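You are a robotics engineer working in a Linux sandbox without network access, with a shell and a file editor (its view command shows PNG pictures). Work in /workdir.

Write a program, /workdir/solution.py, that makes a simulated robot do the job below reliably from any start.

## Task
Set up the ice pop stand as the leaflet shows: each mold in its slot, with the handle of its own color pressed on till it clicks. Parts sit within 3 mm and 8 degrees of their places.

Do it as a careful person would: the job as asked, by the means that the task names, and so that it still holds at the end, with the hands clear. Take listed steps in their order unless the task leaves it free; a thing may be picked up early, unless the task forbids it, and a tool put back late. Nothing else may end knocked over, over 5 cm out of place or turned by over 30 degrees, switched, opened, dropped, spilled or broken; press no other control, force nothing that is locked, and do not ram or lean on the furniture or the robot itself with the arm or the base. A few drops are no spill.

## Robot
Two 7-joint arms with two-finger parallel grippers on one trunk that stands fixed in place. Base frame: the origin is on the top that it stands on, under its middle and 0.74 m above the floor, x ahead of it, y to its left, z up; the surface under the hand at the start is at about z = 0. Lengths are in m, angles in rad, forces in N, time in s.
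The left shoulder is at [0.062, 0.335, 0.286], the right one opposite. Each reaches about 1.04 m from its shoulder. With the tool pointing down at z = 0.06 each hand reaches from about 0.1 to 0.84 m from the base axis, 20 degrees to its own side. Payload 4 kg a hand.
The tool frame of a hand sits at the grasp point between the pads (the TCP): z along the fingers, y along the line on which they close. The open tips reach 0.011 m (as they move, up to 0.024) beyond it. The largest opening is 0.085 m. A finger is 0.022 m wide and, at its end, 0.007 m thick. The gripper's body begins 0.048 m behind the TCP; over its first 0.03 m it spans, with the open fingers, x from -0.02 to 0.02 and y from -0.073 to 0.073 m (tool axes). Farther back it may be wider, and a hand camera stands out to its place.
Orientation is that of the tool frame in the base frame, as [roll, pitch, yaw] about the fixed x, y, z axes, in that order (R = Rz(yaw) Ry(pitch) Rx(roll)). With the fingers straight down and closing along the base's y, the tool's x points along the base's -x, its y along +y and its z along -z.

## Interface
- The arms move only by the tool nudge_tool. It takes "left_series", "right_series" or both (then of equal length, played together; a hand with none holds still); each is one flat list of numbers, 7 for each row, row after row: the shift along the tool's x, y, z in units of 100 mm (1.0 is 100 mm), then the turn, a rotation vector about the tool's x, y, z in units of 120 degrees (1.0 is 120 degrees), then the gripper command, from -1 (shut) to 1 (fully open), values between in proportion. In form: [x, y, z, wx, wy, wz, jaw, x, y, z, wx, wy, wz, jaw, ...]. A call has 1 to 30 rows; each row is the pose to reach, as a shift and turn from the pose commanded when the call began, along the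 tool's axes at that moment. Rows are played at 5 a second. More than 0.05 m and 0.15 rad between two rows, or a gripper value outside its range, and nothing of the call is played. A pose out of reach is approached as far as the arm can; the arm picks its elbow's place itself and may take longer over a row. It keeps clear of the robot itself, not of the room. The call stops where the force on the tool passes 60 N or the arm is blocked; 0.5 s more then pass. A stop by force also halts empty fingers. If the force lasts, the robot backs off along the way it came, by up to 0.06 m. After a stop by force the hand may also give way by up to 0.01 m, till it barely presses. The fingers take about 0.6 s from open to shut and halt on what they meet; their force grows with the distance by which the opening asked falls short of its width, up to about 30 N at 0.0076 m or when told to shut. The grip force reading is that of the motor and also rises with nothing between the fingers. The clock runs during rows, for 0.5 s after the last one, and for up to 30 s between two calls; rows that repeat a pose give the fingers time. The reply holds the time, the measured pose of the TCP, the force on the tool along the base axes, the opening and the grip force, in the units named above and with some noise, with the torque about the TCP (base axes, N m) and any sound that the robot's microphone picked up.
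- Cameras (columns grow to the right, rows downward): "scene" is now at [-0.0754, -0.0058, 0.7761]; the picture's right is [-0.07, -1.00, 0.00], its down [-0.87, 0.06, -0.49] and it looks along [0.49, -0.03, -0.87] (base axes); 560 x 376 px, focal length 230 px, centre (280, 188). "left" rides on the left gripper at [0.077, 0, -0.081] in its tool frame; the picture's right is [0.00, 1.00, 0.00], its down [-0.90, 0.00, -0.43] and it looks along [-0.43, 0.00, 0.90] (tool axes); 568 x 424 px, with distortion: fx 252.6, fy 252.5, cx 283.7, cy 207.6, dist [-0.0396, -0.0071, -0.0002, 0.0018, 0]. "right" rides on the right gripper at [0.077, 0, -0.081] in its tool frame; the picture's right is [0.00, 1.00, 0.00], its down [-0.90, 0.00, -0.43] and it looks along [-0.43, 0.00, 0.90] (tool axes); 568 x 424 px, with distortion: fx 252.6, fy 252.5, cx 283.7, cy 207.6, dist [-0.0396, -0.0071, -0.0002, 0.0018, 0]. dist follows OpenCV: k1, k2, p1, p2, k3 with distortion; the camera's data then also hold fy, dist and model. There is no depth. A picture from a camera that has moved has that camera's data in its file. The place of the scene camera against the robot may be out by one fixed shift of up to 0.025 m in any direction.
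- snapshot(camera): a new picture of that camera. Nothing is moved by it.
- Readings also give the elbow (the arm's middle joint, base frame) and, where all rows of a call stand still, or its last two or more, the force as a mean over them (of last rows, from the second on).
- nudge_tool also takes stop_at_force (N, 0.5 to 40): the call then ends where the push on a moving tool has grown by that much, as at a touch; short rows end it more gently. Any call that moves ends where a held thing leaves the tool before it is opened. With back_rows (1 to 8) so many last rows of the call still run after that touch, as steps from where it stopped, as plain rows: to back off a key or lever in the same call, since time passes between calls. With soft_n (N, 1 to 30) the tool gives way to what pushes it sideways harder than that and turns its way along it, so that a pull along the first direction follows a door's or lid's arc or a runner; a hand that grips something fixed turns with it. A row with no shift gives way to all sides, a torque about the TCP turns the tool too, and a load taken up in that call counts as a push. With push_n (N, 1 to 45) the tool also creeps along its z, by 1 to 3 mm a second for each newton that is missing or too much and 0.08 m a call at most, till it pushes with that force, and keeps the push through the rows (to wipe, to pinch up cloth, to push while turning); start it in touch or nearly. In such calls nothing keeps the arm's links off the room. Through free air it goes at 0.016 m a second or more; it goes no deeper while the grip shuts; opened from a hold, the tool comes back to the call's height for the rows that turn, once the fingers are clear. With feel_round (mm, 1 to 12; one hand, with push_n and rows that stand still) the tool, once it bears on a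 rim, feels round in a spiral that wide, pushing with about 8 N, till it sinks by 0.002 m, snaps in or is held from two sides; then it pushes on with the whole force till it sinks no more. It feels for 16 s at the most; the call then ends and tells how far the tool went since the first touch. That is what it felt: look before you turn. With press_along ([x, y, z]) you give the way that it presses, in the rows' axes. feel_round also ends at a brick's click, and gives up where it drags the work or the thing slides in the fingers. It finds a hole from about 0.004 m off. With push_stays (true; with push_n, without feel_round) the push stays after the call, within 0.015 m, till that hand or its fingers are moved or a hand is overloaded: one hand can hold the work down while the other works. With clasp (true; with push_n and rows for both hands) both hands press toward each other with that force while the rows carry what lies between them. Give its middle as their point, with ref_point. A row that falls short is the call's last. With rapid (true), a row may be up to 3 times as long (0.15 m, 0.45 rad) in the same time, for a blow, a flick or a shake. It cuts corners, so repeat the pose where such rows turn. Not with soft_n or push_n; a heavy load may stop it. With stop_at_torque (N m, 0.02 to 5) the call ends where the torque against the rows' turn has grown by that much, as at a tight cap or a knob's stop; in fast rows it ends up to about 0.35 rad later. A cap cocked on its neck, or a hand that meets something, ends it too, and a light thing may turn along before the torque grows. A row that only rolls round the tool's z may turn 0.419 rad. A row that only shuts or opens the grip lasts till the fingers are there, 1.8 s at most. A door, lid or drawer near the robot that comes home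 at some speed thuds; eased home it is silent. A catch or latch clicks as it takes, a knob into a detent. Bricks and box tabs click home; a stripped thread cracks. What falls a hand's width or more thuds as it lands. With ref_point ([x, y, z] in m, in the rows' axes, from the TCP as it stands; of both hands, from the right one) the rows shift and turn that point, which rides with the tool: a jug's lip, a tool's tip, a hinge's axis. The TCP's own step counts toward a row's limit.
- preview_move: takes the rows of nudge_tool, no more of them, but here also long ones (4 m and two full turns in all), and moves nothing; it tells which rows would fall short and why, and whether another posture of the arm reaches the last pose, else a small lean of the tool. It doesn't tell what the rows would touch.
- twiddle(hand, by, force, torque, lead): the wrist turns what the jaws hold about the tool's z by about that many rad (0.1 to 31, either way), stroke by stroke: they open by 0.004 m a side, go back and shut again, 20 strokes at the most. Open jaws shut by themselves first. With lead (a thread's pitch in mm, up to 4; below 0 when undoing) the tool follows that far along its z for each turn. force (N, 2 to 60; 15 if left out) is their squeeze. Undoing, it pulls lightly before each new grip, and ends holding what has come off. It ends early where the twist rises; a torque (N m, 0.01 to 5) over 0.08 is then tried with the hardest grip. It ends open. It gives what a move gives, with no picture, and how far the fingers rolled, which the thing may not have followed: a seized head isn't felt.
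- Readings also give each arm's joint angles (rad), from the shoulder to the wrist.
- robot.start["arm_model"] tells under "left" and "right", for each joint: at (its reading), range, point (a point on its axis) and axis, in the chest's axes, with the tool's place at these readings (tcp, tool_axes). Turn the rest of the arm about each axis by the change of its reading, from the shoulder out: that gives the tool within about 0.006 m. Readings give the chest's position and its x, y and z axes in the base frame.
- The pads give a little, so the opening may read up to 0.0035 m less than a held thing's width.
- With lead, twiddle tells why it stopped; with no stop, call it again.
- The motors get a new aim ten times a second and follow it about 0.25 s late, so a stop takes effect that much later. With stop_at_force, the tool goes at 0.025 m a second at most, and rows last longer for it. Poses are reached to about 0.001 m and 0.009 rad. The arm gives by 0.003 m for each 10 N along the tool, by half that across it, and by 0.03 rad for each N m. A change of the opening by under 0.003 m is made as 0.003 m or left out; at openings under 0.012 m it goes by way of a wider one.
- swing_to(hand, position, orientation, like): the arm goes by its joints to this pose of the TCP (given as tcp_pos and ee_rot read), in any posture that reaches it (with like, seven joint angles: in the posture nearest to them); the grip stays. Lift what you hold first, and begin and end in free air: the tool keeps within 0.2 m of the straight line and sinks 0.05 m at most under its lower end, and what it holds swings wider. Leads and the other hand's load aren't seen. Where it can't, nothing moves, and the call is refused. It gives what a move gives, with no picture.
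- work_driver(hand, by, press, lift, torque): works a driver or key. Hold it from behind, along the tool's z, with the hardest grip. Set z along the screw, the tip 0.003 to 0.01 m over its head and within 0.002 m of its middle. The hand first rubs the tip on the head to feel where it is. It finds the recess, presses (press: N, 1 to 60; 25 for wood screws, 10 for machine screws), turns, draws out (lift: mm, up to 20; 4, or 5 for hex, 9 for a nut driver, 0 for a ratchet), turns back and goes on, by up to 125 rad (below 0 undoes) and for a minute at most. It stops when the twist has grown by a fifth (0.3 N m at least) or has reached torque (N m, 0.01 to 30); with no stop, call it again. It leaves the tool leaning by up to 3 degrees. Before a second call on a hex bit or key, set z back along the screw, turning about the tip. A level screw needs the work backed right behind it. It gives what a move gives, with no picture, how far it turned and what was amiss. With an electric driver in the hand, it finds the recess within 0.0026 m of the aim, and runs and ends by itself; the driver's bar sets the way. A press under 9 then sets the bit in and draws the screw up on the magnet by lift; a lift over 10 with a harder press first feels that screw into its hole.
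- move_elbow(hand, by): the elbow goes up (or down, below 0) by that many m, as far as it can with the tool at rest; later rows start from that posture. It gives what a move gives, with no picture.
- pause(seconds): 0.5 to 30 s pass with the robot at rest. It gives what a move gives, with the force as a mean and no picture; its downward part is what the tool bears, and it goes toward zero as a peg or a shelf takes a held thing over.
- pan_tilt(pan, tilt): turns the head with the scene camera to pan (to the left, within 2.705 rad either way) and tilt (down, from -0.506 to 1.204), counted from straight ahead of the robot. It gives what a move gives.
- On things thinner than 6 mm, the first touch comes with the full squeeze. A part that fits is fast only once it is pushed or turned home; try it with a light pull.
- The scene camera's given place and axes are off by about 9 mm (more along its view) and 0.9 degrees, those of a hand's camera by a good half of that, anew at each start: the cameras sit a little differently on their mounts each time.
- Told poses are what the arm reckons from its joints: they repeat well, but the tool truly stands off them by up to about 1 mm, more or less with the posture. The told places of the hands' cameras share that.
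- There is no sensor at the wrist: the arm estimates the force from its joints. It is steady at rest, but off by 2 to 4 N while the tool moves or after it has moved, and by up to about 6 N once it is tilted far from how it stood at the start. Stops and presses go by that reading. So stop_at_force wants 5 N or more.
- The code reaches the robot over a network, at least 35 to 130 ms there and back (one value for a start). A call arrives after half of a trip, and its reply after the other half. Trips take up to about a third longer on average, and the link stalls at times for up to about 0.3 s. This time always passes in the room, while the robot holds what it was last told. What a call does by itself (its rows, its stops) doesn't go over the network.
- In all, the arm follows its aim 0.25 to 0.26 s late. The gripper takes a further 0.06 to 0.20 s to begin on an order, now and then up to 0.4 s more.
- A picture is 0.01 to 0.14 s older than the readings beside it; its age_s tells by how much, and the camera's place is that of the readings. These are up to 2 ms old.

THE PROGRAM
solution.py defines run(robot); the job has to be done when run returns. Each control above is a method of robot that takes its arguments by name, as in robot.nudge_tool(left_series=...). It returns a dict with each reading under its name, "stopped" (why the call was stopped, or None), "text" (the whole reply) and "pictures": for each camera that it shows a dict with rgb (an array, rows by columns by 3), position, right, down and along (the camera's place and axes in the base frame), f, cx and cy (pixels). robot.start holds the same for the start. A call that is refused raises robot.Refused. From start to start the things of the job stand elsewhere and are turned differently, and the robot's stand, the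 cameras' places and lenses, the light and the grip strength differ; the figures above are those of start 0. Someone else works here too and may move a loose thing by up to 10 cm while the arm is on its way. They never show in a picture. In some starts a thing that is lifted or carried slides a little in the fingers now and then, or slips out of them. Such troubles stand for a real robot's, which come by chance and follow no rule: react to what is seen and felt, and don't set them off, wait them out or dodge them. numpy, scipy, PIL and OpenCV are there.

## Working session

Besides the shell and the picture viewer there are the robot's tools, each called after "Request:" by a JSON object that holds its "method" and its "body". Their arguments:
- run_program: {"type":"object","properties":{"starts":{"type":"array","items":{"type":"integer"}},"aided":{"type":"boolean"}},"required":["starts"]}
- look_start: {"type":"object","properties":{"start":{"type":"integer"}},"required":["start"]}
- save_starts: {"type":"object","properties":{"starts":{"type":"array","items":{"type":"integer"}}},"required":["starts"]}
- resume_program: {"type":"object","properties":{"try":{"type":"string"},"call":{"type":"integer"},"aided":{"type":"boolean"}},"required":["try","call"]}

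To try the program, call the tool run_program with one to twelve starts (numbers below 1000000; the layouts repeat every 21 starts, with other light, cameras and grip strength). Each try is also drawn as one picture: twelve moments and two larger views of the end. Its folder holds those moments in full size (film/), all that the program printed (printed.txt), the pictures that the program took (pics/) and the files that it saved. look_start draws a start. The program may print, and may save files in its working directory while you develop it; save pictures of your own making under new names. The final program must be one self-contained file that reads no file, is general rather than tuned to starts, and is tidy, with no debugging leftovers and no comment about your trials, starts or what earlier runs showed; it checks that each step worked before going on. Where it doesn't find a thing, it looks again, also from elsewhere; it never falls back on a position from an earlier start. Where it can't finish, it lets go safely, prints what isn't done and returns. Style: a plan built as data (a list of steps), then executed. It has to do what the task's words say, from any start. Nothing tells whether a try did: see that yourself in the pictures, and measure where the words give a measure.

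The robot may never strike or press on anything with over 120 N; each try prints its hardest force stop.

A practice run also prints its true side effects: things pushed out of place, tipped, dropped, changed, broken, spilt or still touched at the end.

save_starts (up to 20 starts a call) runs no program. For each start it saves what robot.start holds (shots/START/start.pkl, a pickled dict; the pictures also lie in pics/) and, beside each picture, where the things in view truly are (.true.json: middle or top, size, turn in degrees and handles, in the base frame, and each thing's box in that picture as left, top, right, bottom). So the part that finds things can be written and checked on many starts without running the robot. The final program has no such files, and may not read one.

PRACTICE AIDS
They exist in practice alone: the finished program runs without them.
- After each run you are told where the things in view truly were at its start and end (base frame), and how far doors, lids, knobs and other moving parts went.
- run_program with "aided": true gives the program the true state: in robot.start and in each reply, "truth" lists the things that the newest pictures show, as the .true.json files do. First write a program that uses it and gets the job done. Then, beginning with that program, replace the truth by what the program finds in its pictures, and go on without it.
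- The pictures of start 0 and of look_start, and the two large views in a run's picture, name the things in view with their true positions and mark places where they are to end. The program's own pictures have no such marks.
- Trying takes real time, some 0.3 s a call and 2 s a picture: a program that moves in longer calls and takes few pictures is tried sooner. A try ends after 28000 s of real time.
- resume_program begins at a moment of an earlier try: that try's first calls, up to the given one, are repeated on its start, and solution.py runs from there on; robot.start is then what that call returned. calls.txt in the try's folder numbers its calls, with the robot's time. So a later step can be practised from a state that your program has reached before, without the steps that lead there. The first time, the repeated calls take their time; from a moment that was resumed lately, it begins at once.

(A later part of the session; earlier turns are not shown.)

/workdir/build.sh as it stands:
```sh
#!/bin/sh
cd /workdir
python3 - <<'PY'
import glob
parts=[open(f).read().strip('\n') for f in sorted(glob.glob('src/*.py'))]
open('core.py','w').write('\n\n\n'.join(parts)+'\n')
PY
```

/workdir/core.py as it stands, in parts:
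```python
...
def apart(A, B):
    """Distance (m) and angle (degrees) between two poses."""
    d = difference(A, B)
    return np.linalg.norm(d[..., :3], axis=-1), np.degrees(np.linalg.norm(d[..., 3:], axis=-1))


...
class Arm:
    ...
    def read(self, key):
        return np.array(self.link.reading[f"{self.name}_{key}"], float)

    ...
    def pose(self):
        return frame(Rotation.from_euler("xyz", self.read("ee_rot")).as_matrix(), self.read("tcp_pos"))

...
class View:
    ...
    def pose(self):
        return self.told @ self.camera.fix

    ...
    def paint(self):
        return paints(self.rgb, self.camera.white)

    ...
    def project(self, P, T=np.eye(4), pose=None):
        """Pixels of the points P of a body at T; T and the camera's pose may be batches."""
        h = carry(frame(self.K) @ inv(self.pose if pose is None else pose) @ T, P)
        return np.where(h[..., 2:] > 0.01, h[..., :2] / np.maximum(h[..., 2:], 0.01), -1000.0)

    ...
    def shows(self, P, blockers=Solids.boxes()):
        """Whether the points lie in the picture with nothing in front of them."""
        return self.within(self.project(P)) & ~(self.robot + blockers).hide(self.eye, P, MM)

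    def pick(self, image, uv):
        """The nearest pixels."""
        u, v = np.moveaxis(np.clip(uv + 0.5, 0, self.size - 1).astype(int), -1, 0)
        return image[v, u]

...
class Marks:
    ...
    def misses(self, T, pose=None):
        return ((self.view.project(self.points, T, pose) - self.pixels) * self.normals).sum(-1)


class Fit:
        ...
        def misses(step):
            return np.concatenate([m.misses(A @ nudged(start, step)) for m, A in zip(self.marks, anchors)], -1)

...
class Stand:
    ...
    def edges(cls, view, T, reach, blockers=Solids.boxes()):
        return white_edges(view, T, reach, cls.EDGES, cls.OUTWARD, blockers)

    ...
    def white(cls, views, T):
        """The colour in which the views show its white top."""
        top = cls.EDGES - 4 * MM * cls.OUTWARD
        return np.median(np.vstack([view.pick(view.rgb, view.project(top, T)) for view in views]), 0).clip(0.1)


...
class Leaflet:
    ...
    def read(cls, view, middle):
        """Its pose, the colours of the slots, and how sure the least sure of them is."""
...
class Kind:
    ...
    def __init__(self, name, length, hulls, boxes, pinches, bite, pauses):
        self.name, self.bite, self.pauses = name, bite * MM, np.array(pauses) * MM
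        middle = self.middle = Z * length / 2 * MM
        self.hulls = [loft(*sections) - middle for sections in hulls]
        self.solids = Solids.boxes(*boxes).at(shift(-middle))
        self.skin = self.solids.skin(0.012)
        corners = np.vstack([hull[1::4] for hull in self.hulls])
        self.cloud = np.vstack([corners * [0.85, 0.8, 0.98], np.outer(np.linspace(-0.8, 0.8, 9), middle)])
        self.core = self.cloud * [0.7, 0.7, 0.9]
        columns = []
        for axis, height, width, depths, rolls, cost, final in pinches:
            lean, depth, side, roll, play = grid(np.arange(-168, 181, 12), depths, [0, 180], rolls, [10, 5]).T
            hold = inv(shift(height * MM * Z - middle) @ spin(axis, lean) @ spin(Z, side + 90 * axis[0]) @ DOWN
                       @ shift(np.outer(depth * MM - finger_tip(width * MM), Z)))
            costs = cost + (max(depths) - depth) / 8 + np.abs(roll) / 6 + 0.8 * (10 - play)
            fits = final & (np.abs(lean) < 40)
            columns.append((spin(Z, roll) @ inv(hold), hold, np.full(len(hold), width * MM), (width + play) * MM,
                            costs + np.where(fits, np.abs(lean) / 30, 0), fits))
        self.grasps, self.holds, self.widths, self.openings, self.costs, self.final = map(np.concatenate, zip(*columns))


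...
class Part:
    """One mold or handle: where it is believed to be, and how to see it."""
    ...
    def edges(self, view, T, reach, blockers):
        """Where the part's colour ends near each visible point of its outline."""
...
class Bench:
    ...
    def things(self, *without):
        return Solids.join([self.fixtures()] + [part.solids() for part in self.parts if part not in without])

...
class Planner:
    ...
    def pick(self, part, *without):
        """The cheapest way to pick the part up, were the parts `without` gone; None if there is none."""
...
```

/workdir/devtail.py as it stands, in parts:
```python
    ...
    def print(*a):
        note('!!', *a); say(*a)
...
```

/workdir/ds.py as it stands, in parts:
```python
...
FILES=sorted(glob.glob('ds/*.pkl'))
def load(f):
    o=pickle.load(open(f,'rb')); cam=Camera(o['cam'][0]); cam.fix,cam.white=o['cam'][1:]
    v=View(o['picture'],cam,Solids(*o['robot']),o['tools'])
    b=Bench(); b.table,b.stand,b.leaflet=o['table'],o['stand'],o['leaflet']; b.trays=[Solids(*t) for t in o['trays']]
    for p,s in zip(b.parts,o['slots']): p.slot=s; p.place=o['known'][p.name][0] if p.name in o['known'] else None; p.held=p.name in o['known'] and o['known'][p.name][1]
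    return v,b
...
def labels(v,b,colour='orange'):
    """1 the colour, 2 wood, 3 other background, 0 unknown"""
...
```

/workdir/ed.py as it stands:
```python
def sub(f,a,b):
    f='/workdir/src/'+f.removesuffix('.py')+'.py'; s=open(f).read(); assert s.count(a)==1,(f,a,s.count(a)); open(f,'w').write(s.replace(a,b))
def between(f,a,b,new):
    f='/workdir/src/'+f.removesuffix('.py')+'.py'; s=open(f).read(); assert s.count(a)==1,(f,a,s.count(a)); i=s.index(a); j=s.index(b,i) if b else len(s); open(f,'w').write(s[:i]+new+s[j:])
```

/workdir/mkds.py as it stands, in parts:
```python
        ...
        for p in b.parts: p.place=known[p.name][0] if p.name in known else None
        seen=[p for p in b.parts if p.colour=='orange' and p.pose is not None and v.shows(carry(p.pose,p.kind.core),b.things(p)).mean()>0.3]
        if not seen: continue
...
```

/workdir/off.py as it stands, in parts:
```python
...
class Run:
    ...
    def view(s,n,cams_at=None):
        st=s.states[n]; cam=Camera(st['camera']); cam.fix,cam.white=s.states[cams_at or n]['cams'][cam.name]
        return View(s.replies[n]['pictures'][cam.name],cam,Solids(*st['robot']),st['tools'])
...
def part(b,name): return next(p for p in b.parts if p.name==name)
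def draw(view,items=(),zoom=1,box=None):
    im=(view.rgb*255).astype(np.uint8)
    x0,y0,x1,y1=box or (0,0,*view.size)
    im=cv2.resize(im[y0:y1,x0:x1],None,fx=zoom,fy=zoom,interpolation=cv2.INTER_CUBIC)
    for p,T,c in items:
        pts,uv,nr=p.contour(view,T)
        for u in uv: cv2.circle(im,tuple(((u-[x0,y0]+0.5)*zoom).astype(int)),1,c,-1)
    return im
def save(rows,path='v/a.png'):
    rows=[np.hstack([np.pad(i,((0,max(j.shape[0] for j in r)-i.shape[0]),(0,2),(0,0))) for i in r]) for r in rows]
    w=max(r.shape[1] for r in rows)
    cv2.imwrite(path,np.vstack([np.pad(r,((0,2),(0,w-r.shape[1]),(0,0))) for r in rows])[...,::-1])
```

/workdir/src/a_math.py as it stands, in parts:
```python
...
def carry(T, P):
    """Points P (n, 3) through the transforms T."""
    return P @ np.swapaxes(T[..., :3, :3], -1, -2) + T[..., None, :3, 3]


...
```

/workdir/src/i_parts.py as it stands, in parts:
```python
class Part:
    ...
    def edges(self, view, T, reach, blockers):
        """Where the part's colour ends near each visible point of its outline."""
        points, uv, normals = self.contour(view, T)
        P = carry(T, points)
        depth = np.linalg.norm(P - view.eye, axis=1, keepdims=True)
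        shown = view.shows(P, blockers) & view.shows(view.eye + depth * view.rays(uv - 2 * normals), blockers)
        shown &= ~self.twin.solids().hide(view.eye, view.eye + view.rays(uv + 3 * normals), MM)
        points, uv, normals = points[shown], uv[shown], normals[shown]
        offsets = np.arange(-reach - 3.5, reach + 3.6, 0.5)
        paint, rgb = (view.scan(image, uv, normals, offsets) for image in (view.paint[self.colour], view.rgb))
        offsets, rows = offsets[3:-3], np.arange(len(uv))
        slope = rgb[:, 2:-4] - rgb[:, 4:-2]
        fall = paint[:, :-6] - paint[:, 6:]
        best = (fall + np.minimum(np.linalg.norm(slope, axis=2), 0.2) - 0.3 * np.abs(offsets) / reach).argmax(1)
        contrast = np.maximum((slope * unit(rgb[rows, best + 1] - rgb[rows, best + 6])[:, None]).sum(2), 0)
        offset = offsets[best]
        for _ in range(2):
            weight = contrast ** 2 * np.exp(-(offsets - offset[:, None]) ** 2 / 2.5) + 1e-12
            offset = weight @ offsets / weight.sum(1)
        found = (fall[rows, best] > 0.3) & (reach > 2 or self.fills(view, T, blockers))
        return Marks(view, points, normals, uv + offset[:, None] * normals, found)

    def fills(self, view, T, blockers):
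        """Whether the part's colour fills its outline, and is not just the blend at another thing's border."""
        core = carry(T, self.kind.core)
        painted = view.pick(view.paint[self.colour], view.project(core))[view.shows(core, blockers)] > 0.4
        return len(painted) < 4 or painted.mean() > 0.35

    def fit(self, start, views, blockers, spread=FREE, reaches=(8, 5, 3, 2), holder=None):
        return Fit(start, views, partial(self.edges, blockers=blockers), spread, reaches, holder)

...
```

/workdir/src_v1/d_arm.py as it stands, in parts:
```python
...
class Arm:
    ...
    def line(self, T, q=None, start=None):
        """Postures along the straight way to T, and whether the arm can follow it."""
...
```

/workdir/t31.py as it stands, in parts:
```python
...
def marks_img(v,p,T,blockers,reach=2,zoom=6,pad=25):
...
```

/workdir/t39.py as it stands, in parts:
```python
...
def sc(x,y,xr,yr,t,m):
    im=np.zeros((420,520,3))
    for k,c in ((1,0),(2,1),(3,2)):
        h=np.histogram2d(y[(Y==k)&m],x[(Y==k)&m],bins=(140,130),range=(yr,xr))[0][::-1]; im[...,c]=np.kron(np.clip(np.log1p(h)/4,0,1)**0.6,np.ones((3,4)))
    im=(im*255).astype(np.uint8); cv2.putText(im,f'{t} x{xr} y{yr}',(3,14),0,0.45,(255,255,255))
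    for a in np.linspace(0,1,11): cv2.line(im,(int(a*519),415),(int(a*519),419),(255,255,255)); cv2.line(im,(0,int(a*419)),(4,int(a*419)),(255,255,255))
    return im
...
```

```bash
cd /workdir && cp -r src src_v4 && cp core.py core_v4.py && cat > src/h_colour.py <<'EOF'
# ---------------------------------------------------------------- colours

COLOURS = ("red", "orange", "yellow", "green", "blue", "purple")


def unlike_wood(rgb, wood):
    """How much more saturated, redder or brighter each pixel is than the `wood` pixels round it; above 0 it is clearly so."""
    def traits(colours):
        r, g, b = np.moveaxis(colours.clip(0.001, 1) ** 1.4 / (1.11 - colours.clip(0, 1)), -1, 0)
        return np.log([r / (b + 0.0013), np.maximum(r - b, 1e-4) / np.maximum(g - b, 1e-4), r])

    weight = wood[..., None] * rgb[..., :1] ** 4
    sums = cv2.resize(np.dstack([rgb * weight, weight]), None, fx=1 / 8, fy=1 / 8, interpolation=cv2.INTER_AREA)
    sums = cv2.GaussianBlur(sums, (0, 0), 7) + 0.05 * sums.mean((0, 1)) + 1e-5 * np.array([0.7, 0.5, 0.3, 1])
    deeper, redder, brighter = traits(rgb) - traits(cv2.resize(sums[..., :3] / sums[..., 3:], rgb.shape[1::-1]))
    return np.max([(deeper - 0.13 * brighter - 0.65) / 0.7, (redder - 0.09 * brighter - 0.3) / 0.4, (brighter - 0.73) / 0.8], 0)


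def paints(rgb, white):
    """For each colour, how much every pixel looks like it: 0 to 1, with 0.5 at the border of the class."""
    glare = np.interp((rgb[..., 0] > 0.98).mean(), [0.03, 0.2], [0, 1])
    rgb = cv2.GaussianBlur(rgb, (0, 0), 0.7)
    clipped = np.clip((rgb.max(2) - 0.92) / 0.06, 0, 1)
    rgb = rgb * (white.max() / white).astype(np.float32)
    hue, tint, light = np.moveaxis(cv2.cvtColor(rgb, cv2.COLOR_RGB2HSV), -1, 0)
    tint = tint * light / (light + 0.02)

    def band(low, high, soft):
        return ((high - low) / 2 - np.abs((hue - (low + high) / 2 + 180) % 360 - 180)) / soft

    wood = (band(22, 42, 1) > 0) & (tint > 0.4) & (tint < 0.64)
    bright_yellow = np.minimum((hue - 45) / 12, (tint - 0.35 - 0.25 * glare) / 0.3)
    margins = {"red": (band(-18, 11, 10), (tint - 0.4 + 0.1 * clipped) / 0.3),
               "orange": (band(11, 36 + 3 * clipped, 8), np.minimum(unlike_wood(rgb, wood), (tint - 0.36) / 0.2)),
               "yellow": (band(36 + 3 * clipped, 70, 10), np.maximum((tint - 0.68) / 0.2, bright_yellow)),
               "green": (band(75, 150, 30), (tint - 0.25 + 0.08 * clipped) / 0.3),
               "blue": (band(190 - 25 * clipped, 245, 25), (tint - 0.25 + 0.12 * clipped) / 0.3),
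               "purple": (band(250, 335, 30), (tint - 0.22 + 0.08 * clipped) / 0.3)}
    return {name: np.clip(0.5 + np.minimum(*pair), 0, 1).astype(np.float32) for name, pair in margins.items()}
EOF
./build.sh
cat > t43.py <<'EOF'
"""Single-view fits of all resting parts at their labelled poses."""
import sys
from ds import *
import core_v4
if sys.argv[1]=='old': core.paints=core_v4.paints
only=sys.argv[2].split(',') if len(sys.argv)>2 else COLOURS
rows=[]
for f in FILES:
    v,b=load(f)
    for p in b.parts:
        if p.pose is None or p.colour not in only or np.linalg.norm(p.pose[:3,3]-v.eye)>0.33: continue
        th=b.things(p)
        fit=p.fit(p.pose,[v],th,Part.KNOWN)
        if fit.sought[0]>30:
            m=p.edges(v,p.pose,3,th); r=m.misses(p.pose)
            rows.append((f,p.name,bool(p.held),fit.support,fit.hits[0]/fit.sought[0],*apart(p.pose,fit.pose),np.median(r) if len(r) else 0))
pickle.dump(rows,open(f'ev_{sys.argv[1]}.pkl','wb'))
for nm in sorted({r[1] for r in rows}):
  for held in (False,True):
    a=np.array([r[3:] for r in rows if r[1]==nm and r[2]==held and 'start14' not in r[0]]); c=np.array([r[3:] for r in rows if r[1]==nm and r[2]==held and 'start14' in r[0]]+[[1]*5])
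    if len(a): print(f'{nm:14} held={held:d} n={len(a):3} share {a[:,1].mean():.2f} <.6: {(a[:,1]<.6).sum():3} <.4: {(a[:,1]<.4).sum():3} dist {a[:,2].mean()*1e3:.2f} >2mm {(a[:,2]>.002).sum():3} ang {a[:,3].mean():.2f} >4 {(a[:,3]>4).sum():3} bias {a[:,4].mean():.2f} | s14 n={len(c)-1} share {c[:-1,1].mean() if len(c)>1 else 0:.2f} <.4: {(c[:,1]<.4).sum()}')
EOF
(python3 t43.py old > ev_old.txt 2>&1 &) ; python3 t43.py new > ev_new.txt 2>&1; sleep 5; cat ev_old.txt; echo; cat ev_new.txt | grep -E "orange|yellow|Err|line"
```

```text
blue handle    held=0 n=159 share 0.96 <.6:   0 <.4:   0 dist 1.16 >2mm  19 ang 0.81 >4   1 bias -0.03 | s14 n=11 share 0.96 <.4: 0
blue handle    held=1 n= 28 share 0.96 <.6:   0 <.4:   0 dist 0.77 >2mm   1 ang 0.81 >4   0 bias -0.02 | s14 n=0 share 0.00 <.4: 0
blue mold      held=0 n=205 share 0.87 <.6:  11 <.4:   0 dist 0.83 >2mm   7 ang 1.05 >4   0 bias 0.04 | s14 n=25 share 0.66 <.4: 4
blue mold      held=1 n= 16 share 0.87 <.6:   2 <.4:   0 dist 0.61 >2mm   0 ang 0.59 >4   0 bias -0.19 | s14 n=1 share 0.96 <.4: 0
green handle   held=0 n= 67 share 0.93 <.6:   0 <.4:   0 dist 1.16 >2mm   8 ang 0.69 >4   0 bias 0.12 | s14 n=5 share 0.92 <.4: 0
green handle   held=1 n= 11 share 0.94 <.6:   0 <.4:   0 dist 0.98 >2mm   1 ang 0.88 >4   0 bias -0.09 | s14 n=0 share 0.00 <.4: 0
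green mold     held=0 n=152 share 0.93 <.6:   2 <.4:   0 dist 1.02 >2mm  12 ang 1.19 >4   2 bias 0.01 | s14 n=19 share 0.80 <.4: 0
green mold     held=1 n= 13 share 0.90 <.6:   0 <.4:   0 dist 0.78 >2mm   0 ang 0.80 >4   0 bias -0.29 | s14 n=0 share 0.00 <.4: 0
orange handle  held=0 n=144 share 0.88 <.6:  13 <.4:   6 dist 1.21 >2mm  22 ang 0.73 >4   0 bias -0.19 | s14 n=19 share 0.74 <.4: 3
orange handle  held=1 n=121 share 0.90 <.6:   3 <.4:   1 dist 0.78 >2mm   4 ang 0.84 >4   1 bias -0.08 | s14 n=10 share 0.72 <.4: 1
orange mold    held=0 n=195 share 0.81 <.6:  28 <.4:   9 dist 0.97 >2mm  16 ang 1.09 >4   0 bias 0.37 | s14 n=27 share 0.57 <.4: 5
orange mold    held=1 n= 36 share 0.90 <.6:   1 <.4:   0 dist 1.17 >2mm   4 ang 1.12 >4   0 bias -0.27 | s14 n=1 share 0.88 <.4: 0
purple handle  held=0 n=114 share 0.95 <.6:   0 <.4:   0 dist 1.19 >2mm  12 ang 0.77 >4   0 bias -0.14 | s14 n=10 share 0.94 <.4: 0
purple handle  held=1 n= 16 share 0.97 <.6:   0 <.4:   0 dist 0.90 >2mm   1 ang 0.89 >4   0 bias -0.20 | s14 n=1 share 0.93 <.4: 0
purple mold    held=0 n=201 share 0.90 <.6:   4 <.4:   0 dist 0.90 >2mm   2 ang 1.03 >4   0 bias -0.03 | s14 n=23 share 0.79 <.4: 0
purple mold    held=1 n= 18 share 0.90 <.6:   0 <.4:   0 dist 0.80 >2mm   1 ang 0.60 >4   0 bias -0.50 | s14 n=2 share 0.91 <.4: 0
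red handle     held=0 n=124 share 0.96 <.6:   0 <.4:   0 dist 1.09 >2mm  13 ang 0.82 >4   0 bias -0.17 | s14 n=13 share 0.95 <.4: 0
red handle     held=1 n= 10 share 0.96 <.6:   0 <.4:   0 dist 0.72 >2mm   0 ang 0.80 >4   0 bias -0.15 | s14 n=0 share 0.00 <.4: 0
red mold       held=0 n=139 share 0.98 <.6:   0 <.4:   0 dist 0.91 >2mm   3 ang 1.06 >4   0 bias -0.19 | s14 n=17 share 0.94 <.4: 0
red mold       held=1 n=  8 share 0.94 <.6:   0 <.4:   0 dist 0.64 >2mm   0 ang 0.55 >4   0 bias -0.13 | s14 n=1 share 0.98 <.4: 0
yellow handle  held=0 n=146 share 0.96 <.6:   1 <.4:   1 dist 1.22 >2mm  17 ang 0.84 >4   0 bias -0.06 | s14 n=11 share 0.88 <.4: 0
yellow handle  held=1 n= 56 share 0.92 <.6:   0 <.4:   0 dist 0.89 >2mm   0 ang 0.70 >4   0 bias 0.08 | s14 n=8 share 0.68 <.4: 0
yellow mold    held=0 n=138 share 0.82 <.6:  15 <.4:   6 dist 0.79 >2mm   3 ang 0.87 >4   0 bias -0.03 | s14 n=14 share 0.77 <.4: 0
yellow mold    held=1 n=  5 share 0.96 <.6:   0 <.4:   0 dist 0.83 >2mm   0 ang 0.94 >4   0 bias -0.42 | s14 n=0 share 0.00 <.4: 0

orange handle  held=0 n=144 share 0.93 <.6:   3 <.4:   2 dist 1.26 >2mm  22 ang 0.75 >4   0 bias -0.26 | s14 n=19 share 0.74 <.4: 4
orange handle  held=1 n=121 share 0.91 <.6:   3 <.4:   0 dist 0.81 >2mm   4 ang 0.90 >4   2 bias -0.19 | s14 n=10 share 0.72 <.4: 3
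orange mold    held=0 n=195 share 0.93 <.6:   5 <.4:   1 dist 1.00 >2mm  16 ang 0.96 >4   0 bias -0.11 | s14 n=27 share 0.61 <.4: 4
orange mold    held=1 n= 36 share 0.91 <.6:   0 <.4:   0 dist 1.28 >2mm   7 ang 1.00 >4   0 bias -0.47 | s14 n=1 share 0.93 <.4: 0
yellow handle  held=0 n=146 share 0.96 <.6:   1 <.4:   1 dist 1.22 >2mm  17 ang 0.84 >4   0 bias -0.06 | s14 n=11 share 0.88 <.4: 0
yellow handle  held=1 n= 56 share 0.92 <.6:   0 <.4:   0 dist 0.89 >2mm   0 ang 0.70 >4   0 bias 0.08 | s14 n=8 share 0.68 <.4: 0
yellow mold    held=0 n=138 share 0.82 <.6:  15 <.4:   6 dist 0.79 >2mm   3 ang 0.87 >4   0 bias -0.03 | s14 n=14 share 0.77 <.4: 0
yellow mold    held=1 n=  5 share 0.96 <.6:   0 <.4:   0 dist 0.83 >2mm   0 ang 0.94 >4   0 bias -0.42 | s14 n=0 share 0.00 <.4: 0
```

```bash
cd /workdir && cat > t44.py <<'EOF'
import sys
from ds import *
from t31 import marks_img
rows=[r for r in pickle.load(open('ev_new.pkl','rb')) if any(k in r[1] for k in sys.argv[1].split(',')) and (('start14' in r[0])==(len(sys.argv)>3))]
rows.sort(key=lambda r:r[4]); out=[]
for r in rows[:int(sys.argv[2])]:
    v,b=load(r[0]); p=part(b,r[1]); print(r[:2],round(r[4],2))
    out+=[cv2.resize(i,None,fx=280/max(i.shape),fy=280/max(i.shape),interpolation=cv2.INTER_AREA) for i in marks_img(v,p,p.pose,b.things(p),pad=12)]
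save([out[i:i+6] for i in range(0,len(out),6)])
EOF
python3 t44.py "yellow mold,blue mold,purple mold" 15
```

```text
('ds/015_start13_81.pkl', 'yellow mold') 0.0
('ds/015_start13_90.pkl', 'yellow mold') 0.0
('ds/015_start8_38.pkl', 'yellow mold') 0.0
('ds/015_start9_95.pkl', 'yellow mold') 0.0
('ds/016_start16_285.pkl', 'yellow mold') 0.0
('ds/016_start18_40.pkl', 'yellow mold') 0.38
('ds/015_start7_46.pkl', 'yellow mold') 0.42
('ds/016_start7_306.pkl', 'blue mold') 0.45
('ds/015_start11_279.pkl', 'purple mold') 0.46
('ds/015_start11_288.pkl', 'purple mold') 0.46
('ds/015_start7_37.pkl', 'yellow mold') 0.48
('ds/016_start16_45.pkl', 'yellow mold') 0.49
('ds/015_start12_41.pkl', 'yellow mold') 0.49
('ds/015_start10_289.pkl', 'blue mold') 0.5
('ds/015_start3_36.pkl', 'yellow mold') 0.51
```

View /workdir/v/a.png

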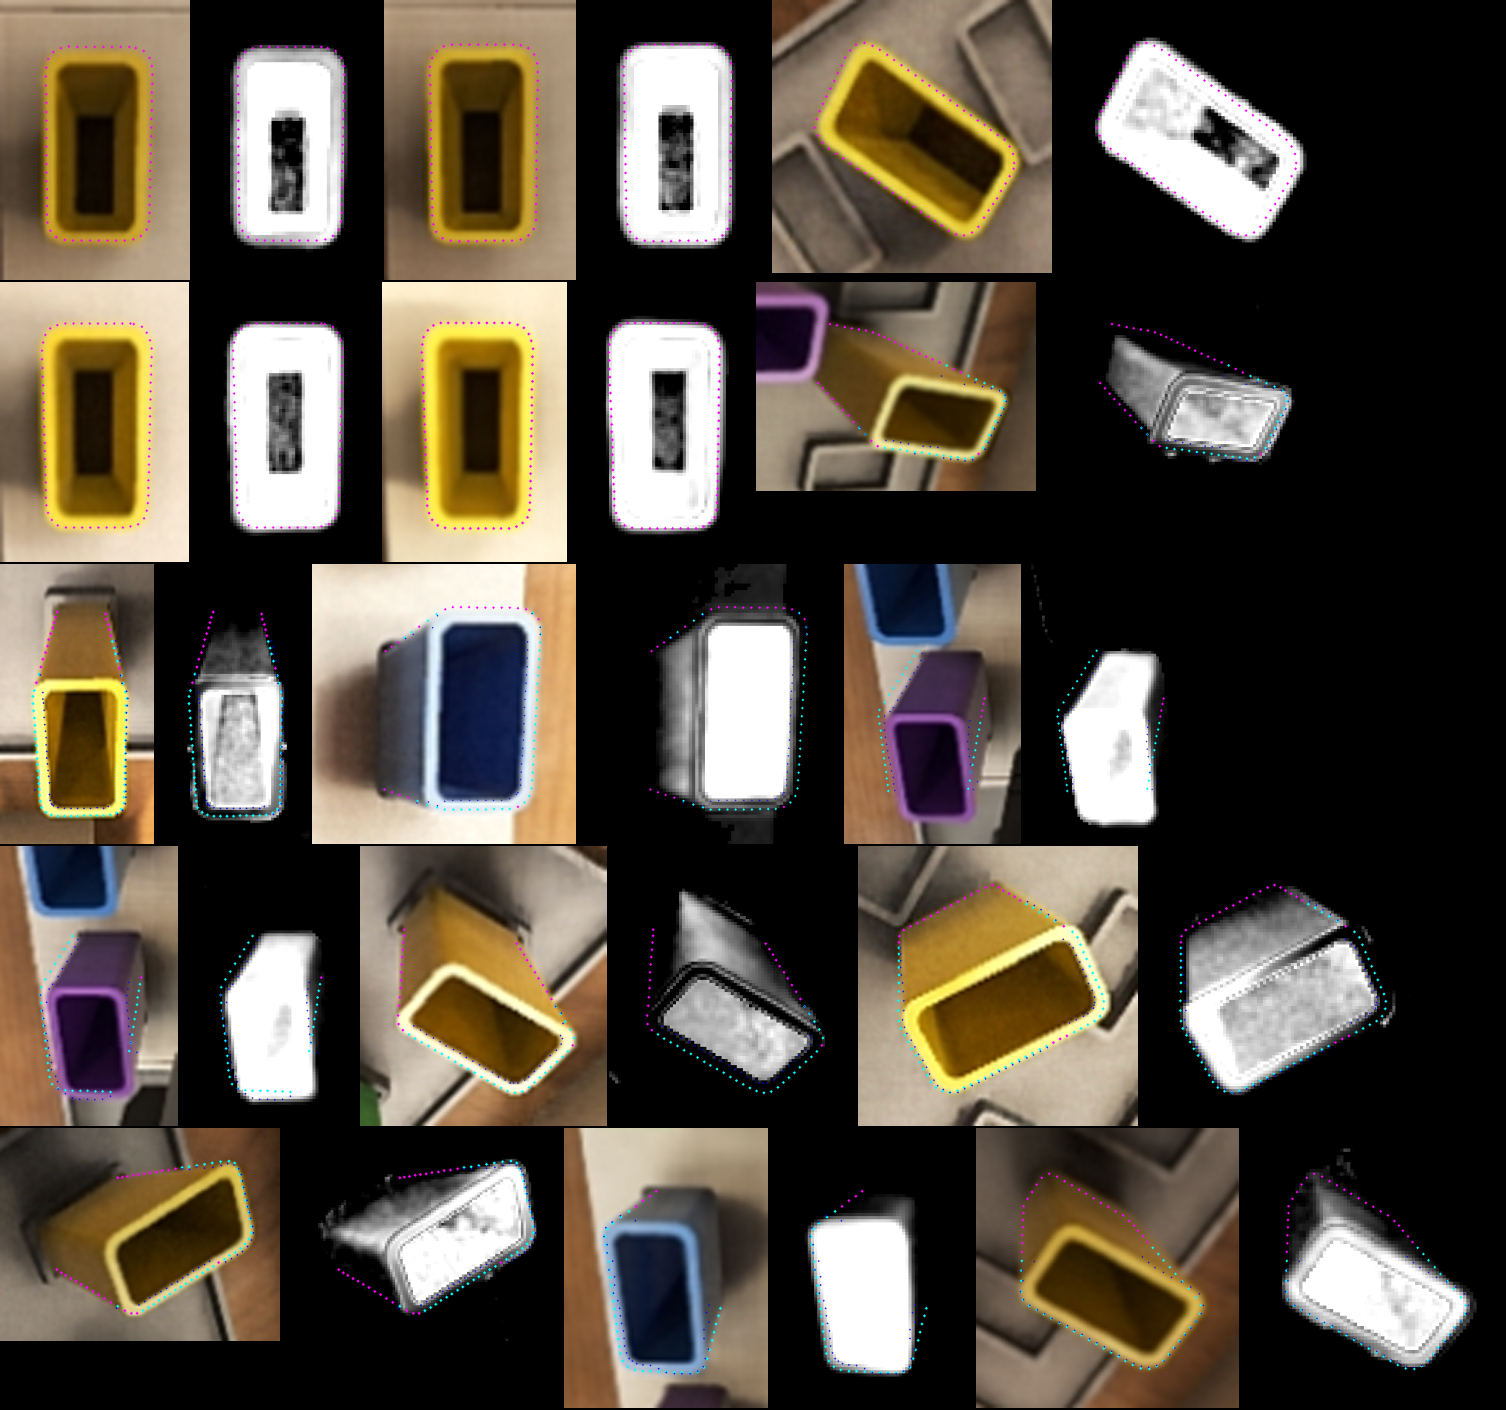

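```bash
cd /workdir && cat > t45.py <<'EOF'
from ds import *
from scipy.optimize import minimize
rng=np.random.default_rng(0)
src=open('src/h_colour.py').read()
exec(src[src.index('def unlike_wood'):src.index('def paints')].replace("return np.max([(deeper","return deeper, redder, brighter #"))
X=[];Yl=[];G=[];OLD=[]
for i,f in enumerate(FILES[::2]):
    v,b=load(f); lab,d=labels(v,b,'yellow'); lo,_=pickle.load(open(f[:-4]+'.lab','rb')); lab[(lo==1)&(d>4)]=4
    raw=cv2.GaussianBlur(v.rgb,(0,0),0.7); w=v.camera.white; rgb=raw*(w.max()/w).astype(np.float32)
    hue,tint,light=np.moveaxis(cv2.cvtColor(rgb,cv2.COLOR_RGB2HSV),-1,0); tint=tint*light/(light+.02)
    F=np.dstack([hue,tint,light,*unlike_wood(rgb,(hue>22)&(hue<42)&(tint>.4)&(tint<.64)),0*hue+('start14' in f)]).astype(np.float32)
    for k,m,c in ((1,lab==1,300),(2,(lab==2)&(d<25),100),(2,(lab==2)&(d>=25),200),(3,(lab==3)&(d<25),60),(3,(lab==3)&(d>=25),30),(4,lab==4,100)):
        px=np.argwhere(m); px=px[rng.permutation(len(px))[:c]]
        X.append(F[tuple(px.T)]); Yl.append(np.full(len(px),k)); G.append(np.full(len(px),i)); OLD.append(v.paint['yellow'][tuple(px.T)])
X,Y,G,OLD=map(np.concatenate,(X,Yl,G,OLD)); pickle.dump((X,Y,G,OLD),open('px4.pkl','wb'))
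from PIL import Image
def sc(x,y,xr,yr,t,m):
    im=np.zeros((420,520,3))
    for k,c in ((1,[0]),(2,[1]),(3,[2]),(4,[1,2])):
        h=np.histogram2d(y[(Y==k)&m],x[(Y==k)&m],bins=(140,130),range=(yr,xr))[0][::-1]; im[...,c]+=np.kron(np.clip(np.log1p(h)/4,0,1)**0.6,np.ones((3,4)))[...,None]
    im=(im.clip(0,1)*255).astype(np.uint8); cv2.putText(im,f'{t} x{xr} y{yr}',(3,14),0,0.45,(255,255,255))
    for a in np.linspace(0,1,11): cv2.line(im,(int(a*519),415),(int(a*519),419),(255,255,255)); cv2.line(im,(0,int(a*419)),(4,int(a*419)),(255,255,255))
    return im
hue,tint,light,deeper,redder,brighter,s14=X.T
bins=((0,.25),(.25,.85),(.85,2))
ims=[sc(hue,tint,(20,70),(0,1),f'hue tint {a}..{b}',(light>a)&(light<b)&(s14==0)) for a,b in bins]+[sc(redder,tint,(-2,1),(0,1),f'redder tint {a}..{b}',(light>a)&(light<b)&(s14==0)) for a,b in bins]
Image.fromarray(np.vstack([np.hstack(ims[:3]),np.hstack(ims[3:])])).save('v/a.png')
print([(k,(OLD[(Y==k)&(s14==0)]>.5).mean()) for k in (1,2,3,4)])
EOF
python3 t45.py
```

```text
[(1, np.float64(0.8412568590420391)), (2, np.float64(6.579380222383051e-05)), (3, np.float64(0.00022985335356042844)), (4, np.float64(0.0))]
```

View /workdir/v/a.png

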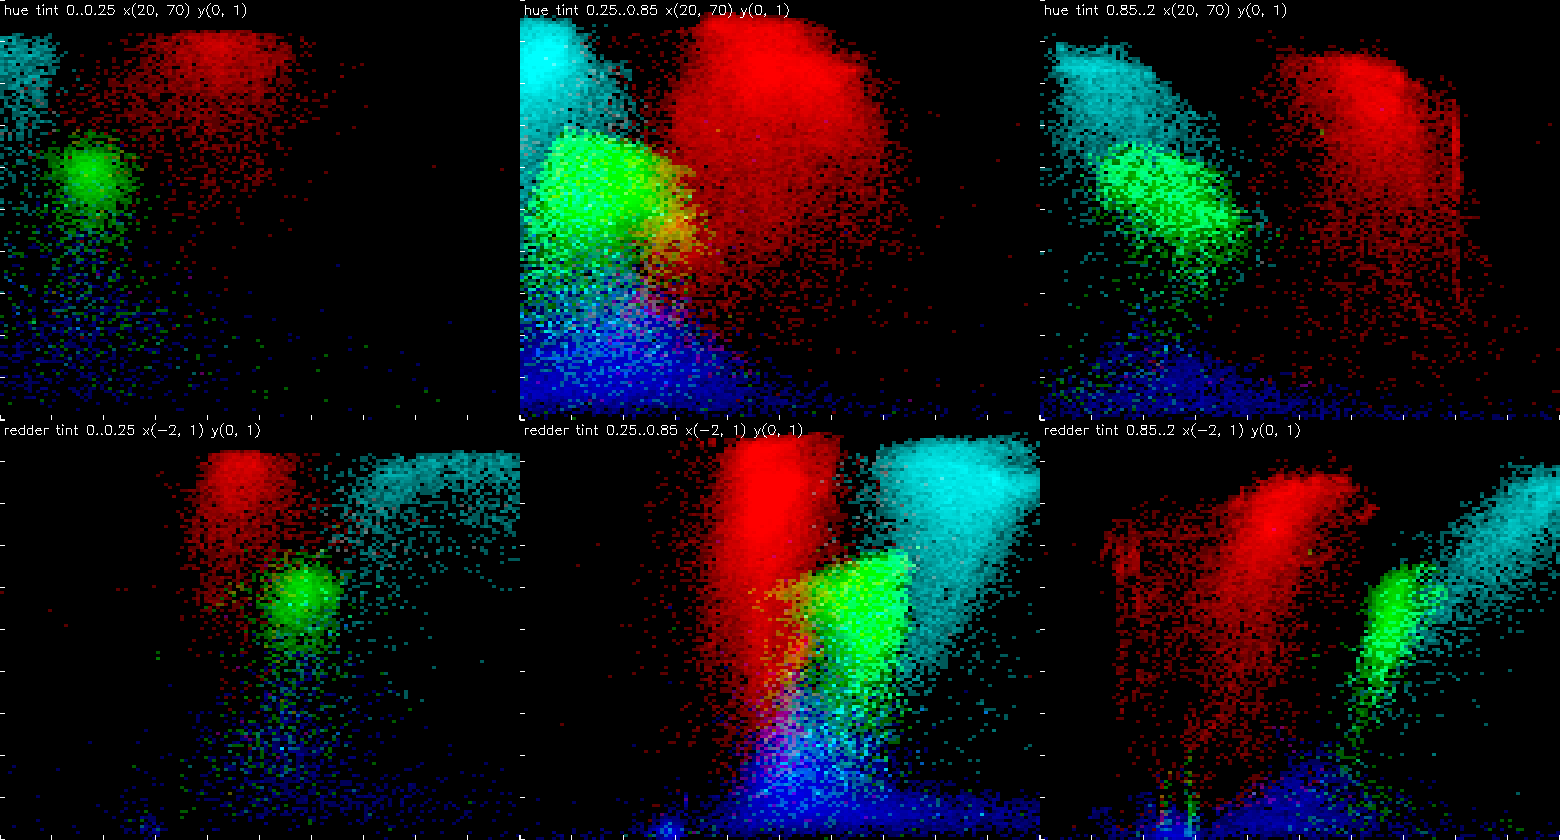

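```bash
cd /workdir && cat > src/h_colour.py <<'EOF'
# ---------------------------------------------------------------- colours

COLOURS = ("red", "orange", "yellow", "green", "blue", "purple")


def against_wood(rgb, wood):
    """How much more saturated, redder and brighter each pixel is than the lit `wood` pixels round it (logarithms)."""
    def traits(colours):
        r, g, b = np.moveaxis(colours.clip(0.001, 1) ** 1.4 / (1.11 - colours.clip(0, 1)), -1, 0)
        return np.log([r / (b + 0.0013), np.maximum(r - b, 1e-4) / np.maximum(g - b, 1e-4), r])

    weight = wood[..., None] * rgb[..., :1] ** 4
    sums = cv2.resize(np.dstack([rgb * weight, weight]), None, fx=1 / 8, fy=1 / 8, interpolation=cv2.INTER_AREA)
    sums = cv2.GaussianBlur(sums, (0, 0), 7) + 0.05 * sums.mean((0, 1)) + np.float32([7e-6, 5e-6, 3e-6, 1e-5])
    return traits(rgb) - traits(cv2.resize(sums[..., :3] / sums[..., 3:], rgb.shape[1::-1]))


def paints(rgb, white):
    """For each colour, how much every pixel looks like it: 0 to 1, with 0.5 at the border of the class."""
    glare = np.interp((rgb[..., 0] > 0.98).mean(), [0.03, 0.2], [0, 1])
    rgb = cv2.GaussianBlur(rgb, (0, 0), 0.7)
    clipped = np.clip((rgb.max(2) - 0.92) / 0.06, 0, 1)
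    rgb = rgb * (white.max() / white).astype(np.float32)
    hue, tint, light = np.moveaxis(cv2.cvtColor(rgb, cv2.COLOR_RGB2HSV), -1, 0)
    tint = tint * light / (light + 0.02)

    def band(low, high, soft):
        return ((high - low) / 2 - np.abs((hue - (low + high) / 2 + 180) % 360 - 180)) / soft

    # The table's wood lies between the orange and the yellow parts, so these are judged against it.
    deeper, redder, brighter = against_wood(rgb, (band(22, 42, 1) > 0) & (tint > 0.4) & (tint < 0.64))
    yellower = (1.3 * tint - redder - 1.22) / 0.4
    unlike_wood = np.max([(deeper - 0.13 * brighter - 0.65) / 0.7, (redder - 0.09 * brighter - 0.3) / 0.4, (brighter - 0.73) / 0.8], 0)
    margins = {"red": (band(-18, 11, 10), (tint - 0.4 + 0.1 * clipped) / 0.3),
               "orange": (band(11, 40, 8), (tint - 0.36) / 0.2, unlike_wood, -yellower),
               "yellow": (band(30, 70, 10), (tint - 0.38 + (0.13 - 0.35 * glare) * clipped) / 0.25, yellower),
               "green": (band(75, 150, 30), (tint - 0.25 + 0.08 * clipped) / 0.3),
               "blue": (band(190 - 25 * clipped, 245, 25), (tint - 0.25 + 0.12 * clipped) / 0.3),
               "purple": (band(250, 335, 30), (tint - 0.22 + 0.08 * clipped) / 0.3)}
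    return {name: np.clip(0.5 + np.min(tests, 0), 0, 1).astype(np.float32) for name, tests in margins.items()}
EOF
python3 - <<'EOF'
from ed import *
sub('i_parts','''        found = (fall[rows, best] > 0.3) & (reach > 2 or self.fills(view, T, blockers))
''','''        found = (fall[rows, best] > 0.3) & (reach > 2 or self.fills(view, carry(T, points * [0.6, 0.6, 0.95]), blockers))
''')
between('i_parts','    def fills(','    def fit(','''    def fills(self, view, inner, blockers):
        """Whether the part's colour reaches these inner points, and is not just the blend at another thing's border."""
        painted = view.pick(view.paint[self.colour], view.project(inner))[view.shows(inner, blockers)] > 0.4
        return len(painted) < 4 or painted.mean() > 0.35

''')
sub('h_kinds','''        self.core = self.cloud * [0.7, 0.7, 0.9]
''','')
EOF
sed -n '/def fills/,/def traces/p' src/i_parts.py; ./build.sh; sed -i 's/p.kind.core/p.kind.cloud*0.7/' mkds.py
cat > t46.py <<'EOF'
import sys
from ds import *
import core_v4
acc={}
for f in FILES[::2]:
    v,b=load(f); lab,d=pickle.load(open(f[:-4]+'.lab','rb'))
    for tag,pt in (('old',core_v4.paints(v.rgb,v.camera.white)),('new',v.paint)):
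        for c in ('orange','yellow'):
            for k in (1,2,3):
                a=acc.setdefault(('start14' in f,c,k,tag),[0,0]); a[0]+=(pt[c][lab==k]>.5).sum(); a[1]+=(lab==k).sum()
for k in sorted(acc):
    if k[3]=='new': print(k[:3],'%.4f -> %.4f'%(np.divide(*acc[k[:3]+('old',)]),np.divide(*acc[k])))
EOF
(python3 t46.py > o46.txt 2>&1 &); python3 t43.py new; cat o46.txt
```

```text
    def fills(self, view, inner, blockers):
        """Whether the part's colour reaches these inner points, and is not just the blend at another thing's border."""
        painted = view.pick(view.paint[self.colour], view.project(inner))[view.shows(inner, blockers)] > 0.4
        return len(painted) < 4 or painted.mean() > 0.35

    def fit(self, start, views, blockers, spread=FREE, reaches=(8, 5, 3, 2), holder=None):
        return Fit(start, views, partial(self.edges, blockers=blockers), spread, reaches, holder)

    def traces(self, views):
blue handle    held=0 n=159 share 0.96 <.6:   0 <.4:   0 dist 1.16 >2mm  19 ang 0.81 >4   1 bias -0.03 | s14 n=11 share 0.96 <.4: 0
blue handle    held=1 n= 28 share 0.96 <.6:   0 <.4:   0 dist 0.77 >2mm   1 ang 0.81 >4   0 bias -0.02 | s14 n=0 share 0.00 <.4: 0
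blue mold      held=0 n=205 share 0.87 <.6:  11 <.4:   0 dist 0.83 >2mm   7 ang 1.05 >4   0 bias 0.04 | s14 n=25 share 0.75 <.4: 0
blue mold      held=1 n= 16 share 0.87 <.6:   2 <.4:   0 dist 0.61 >2mm   0 ang 0.59 >4   0 bias -0.19 | s14 n=1 share 0.96 <.4: 0
green handle   held=0 n= 67 share 0.93 <.6:   0 <.4:   0 dist 1.16 >2mm   8 ang 0.69 >4   0 bias 0.12 | s14 n=5 share 0.92 <.4: 0
green handle   held=1 n= 11 share 0.94 <.6:   0 <.4:   0 dist 0.98 >2mm   1 ang 0.88 >4   0 bias -0.09 | s14 n=0 share 0.00 <.4: 0
green mold     held=0 n=152 share 0.93 <.6:   2 <.4:   0 dist 1.02 >2mm  12 ang 1.19 >4   2 bias 0.01 | s14 n=19 share 0.80 <.4: 0
green mold     held=1 n= 13 share 0.90 <.6:   0 <.4:   0 dist 0.78 >2mm   0 ang 0.80 >4   0 bias -0.29 | s14 n=0 share 0.00 <.4: 0
orange handle  held=0 n=144 share 0.93 <.6:   3 <.4:   2 dist 1.26 >2mm  22 ang 0.75 >4   0 bias -0.25 | s14 n=19 share 0.72 <.4: 4
orange handle  held=1 n=121 share 0.91 <.6:   3 <.4:   0 dist 0.80 >2mm   4 ang 0.90 >4   2 bias -0.18 | s14 n=10 share 0.71 <.4: 3
orange mold    held=0 n=195 share 0.94 <.6:   3 <.4:   1 dist 0.99 >2mm  15 ang 0.93 >4   0 bias -0.13 | s14 n=27 share 0.63 <.4: 3
orange mold    held=1 n= 36 share 0.91 <.6:   0 <.4:   0 dist 1.29 >2mm   7 ang 0.99 >4   0 bias -0.47 | s14 n=1 share 0.93 <.4: 0
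purple handle  held=0 n=114 share 0.95 <.6:   0 <.4:   0 dist 1.19 >2mm  12 ang 0.77 >4   0 bias -0.14 | s14 n=10 share 0.94 <.4: 0
purple handle  held=1 n= 16 share 0.97 <.6:   0 <.4:   0 dist 0.90 >2mm   1 ang 0.89 >4   0 bias -0.20 | s14 n=1 share 0.93 <.4: 0
purple mold    held=0 n=201 share 0.90 <.6:   4 <.4:   0 dist 0.90 >2mm   2 ang 1.03 >4   0 bias -0.03 | s14 n=23 share 0.79 <.4: 0
purple mold    held=1 n= 18 share 0.90 <.6:   0 <.4:   0 dist 0.80 >2mm   1 ang 0.60 >4   0 bias -0.50 | s14 n=2 share 0.91 <.4: 0
red handle     held=0 n=124 share 0.96 <.6:   0 <.4:   0 dist 1.09 >2mm  13 ang 0.82 >4   0 bias -0.17 | s14 n=13 share 0.95 <.4: 0
red handle     held=1 n= 10 share 0.96 <.6:   0 <.4:   0 dist 0.72 >2mm   0 ang 0.80 >4   0 bias -0.15 | s14 n=0 share 0.00 <.4: 0
red mold       held=0 n=139 share 0.98 <.6:   0 <.4:   0 dist 0.91 >2mm   3 ang 1.06 >4   0 bias -0.19 | s14 n=17 share 0.94 <.4: 0
red mold       held=1 n=  8 share 0.94 <.6:   0 <.4:   0 dist 0.64 >2mm   0 ang 0.55 >4   0 bias -0.13 | s14 n=1 share 0.98 <.4: 0
yellow handle  held=0 n=146 share 0.96 <.6:   1 <.4:   0 dist 1.23 >2mm  17 ang 0.85 >4   0 bias -0.02 | s14 n=11 share 0.86 <.4: 0
yellow handle  held=1 n= 56 share 0.93 <.6:   0 <.4:   0 dist 0.88 >2mm   1 ang 0.74 >4   0 bias -0.02 | s14 n=8 share 0.80 <.4: 0
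yellow mold    held=0 n=138 share 0.89 <.6:   6 <.4:   1 dist 0.85 >2mm   2 ang 0.91 >4   0 bias -0.17 | s14 n=14 share 0.79 <.4: 0
yellow mold    held=1 n=  5 share 0.94 <.6:   0 <.4:   0 dist 0.89 >2mm   0 ang 0.90 >4   0 bias -0.48 | s14 n=0 share 0.00 <.4: 0
(False, 'orange', 1) 0.8578 -> 0.9347
(False, 'orange', 2) 0.0000 -> 0.0004
(False, 'orange', 3) 0.0000 -> 0.0003
(False, 'yellow', 1) 0.0004 -> 0.0003
(False, 'yellow', 2) 0.0000 -> 0.0003
(False, 'yellow', 3) 0.0001 -> 0.0005
(True, 'orange', 1) 0.7723 -> 0.8236
(True, 'orange', 2) 0.0000 -> 0.0293
(True, 'orange', 3) 0.0000 -> 0.0000
(True, 'yellow', 1) 0.0813 -> 0.0564
(True, 'yellow', 2) 0.0000 -> 0.0038
(True, 'yellow', 3) 0.0000 -> 0.0002
```

```bash
cd /workdir && cat > t47.py <<'EOF'
import sys
from ds import *
rows=[r for r in pickle.load(open('ev_new.pkl','rb')) if 'orange' in r[1] and (('start14' in r[0])==(len(sys.argv)>1))]
rows.sort(key=lambda r:r[4]); out=[]; seen=set()
for r in rows:
    if r[0] in seen: continue
    seen.add(r[0]); v,b=load(r[0]); p=part(b,r[1]); print(r[:2],round(r[4],2),v.camera.white*100,(v.rgb[...,0]>.98).mean())
    out+=[draw(v,[(p,p.pose,(0,0,255))]),(np.dstack([v.paint['orange'],v.paint['yellow'],0*v.paint['red']])*255).astype(np.uint8)]
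    if len(out)>=12: break
save([[cv2.resize(i,None,fx=.75,fy=.75,interpolation=cv2.INTER_AREA) for i in out[k:k+4]] for k in range(0,12,4)])
EOF
python3 t47.py 14
```

```text
('ds/011_start14_630.pkl', 'orange handle') 0.0 [100. 100. 100.] 0.5751478208875896
('ds/011_start14_675.pkl', 'orange handle') 0.0 [100. 100. 100.] 0.5027488041456285
('ds/016_start14_437.pkl', 'orange handle') 0.0 [100. 100. 100.] 0.4529256909380813
('ds/016_start14_670.pkl', 'orange handle') 0.0 [100. 100. 100.] 0.5348292585702896
('ds/011_start14_765.pkl', 'orange handle') 0.2 [100. 100. 100.] 0.4633811121445655
('ds/011_start14_313.pkl', 'orange mold') 0.27 [100. 100. 100.] 0.5349621312782354
```

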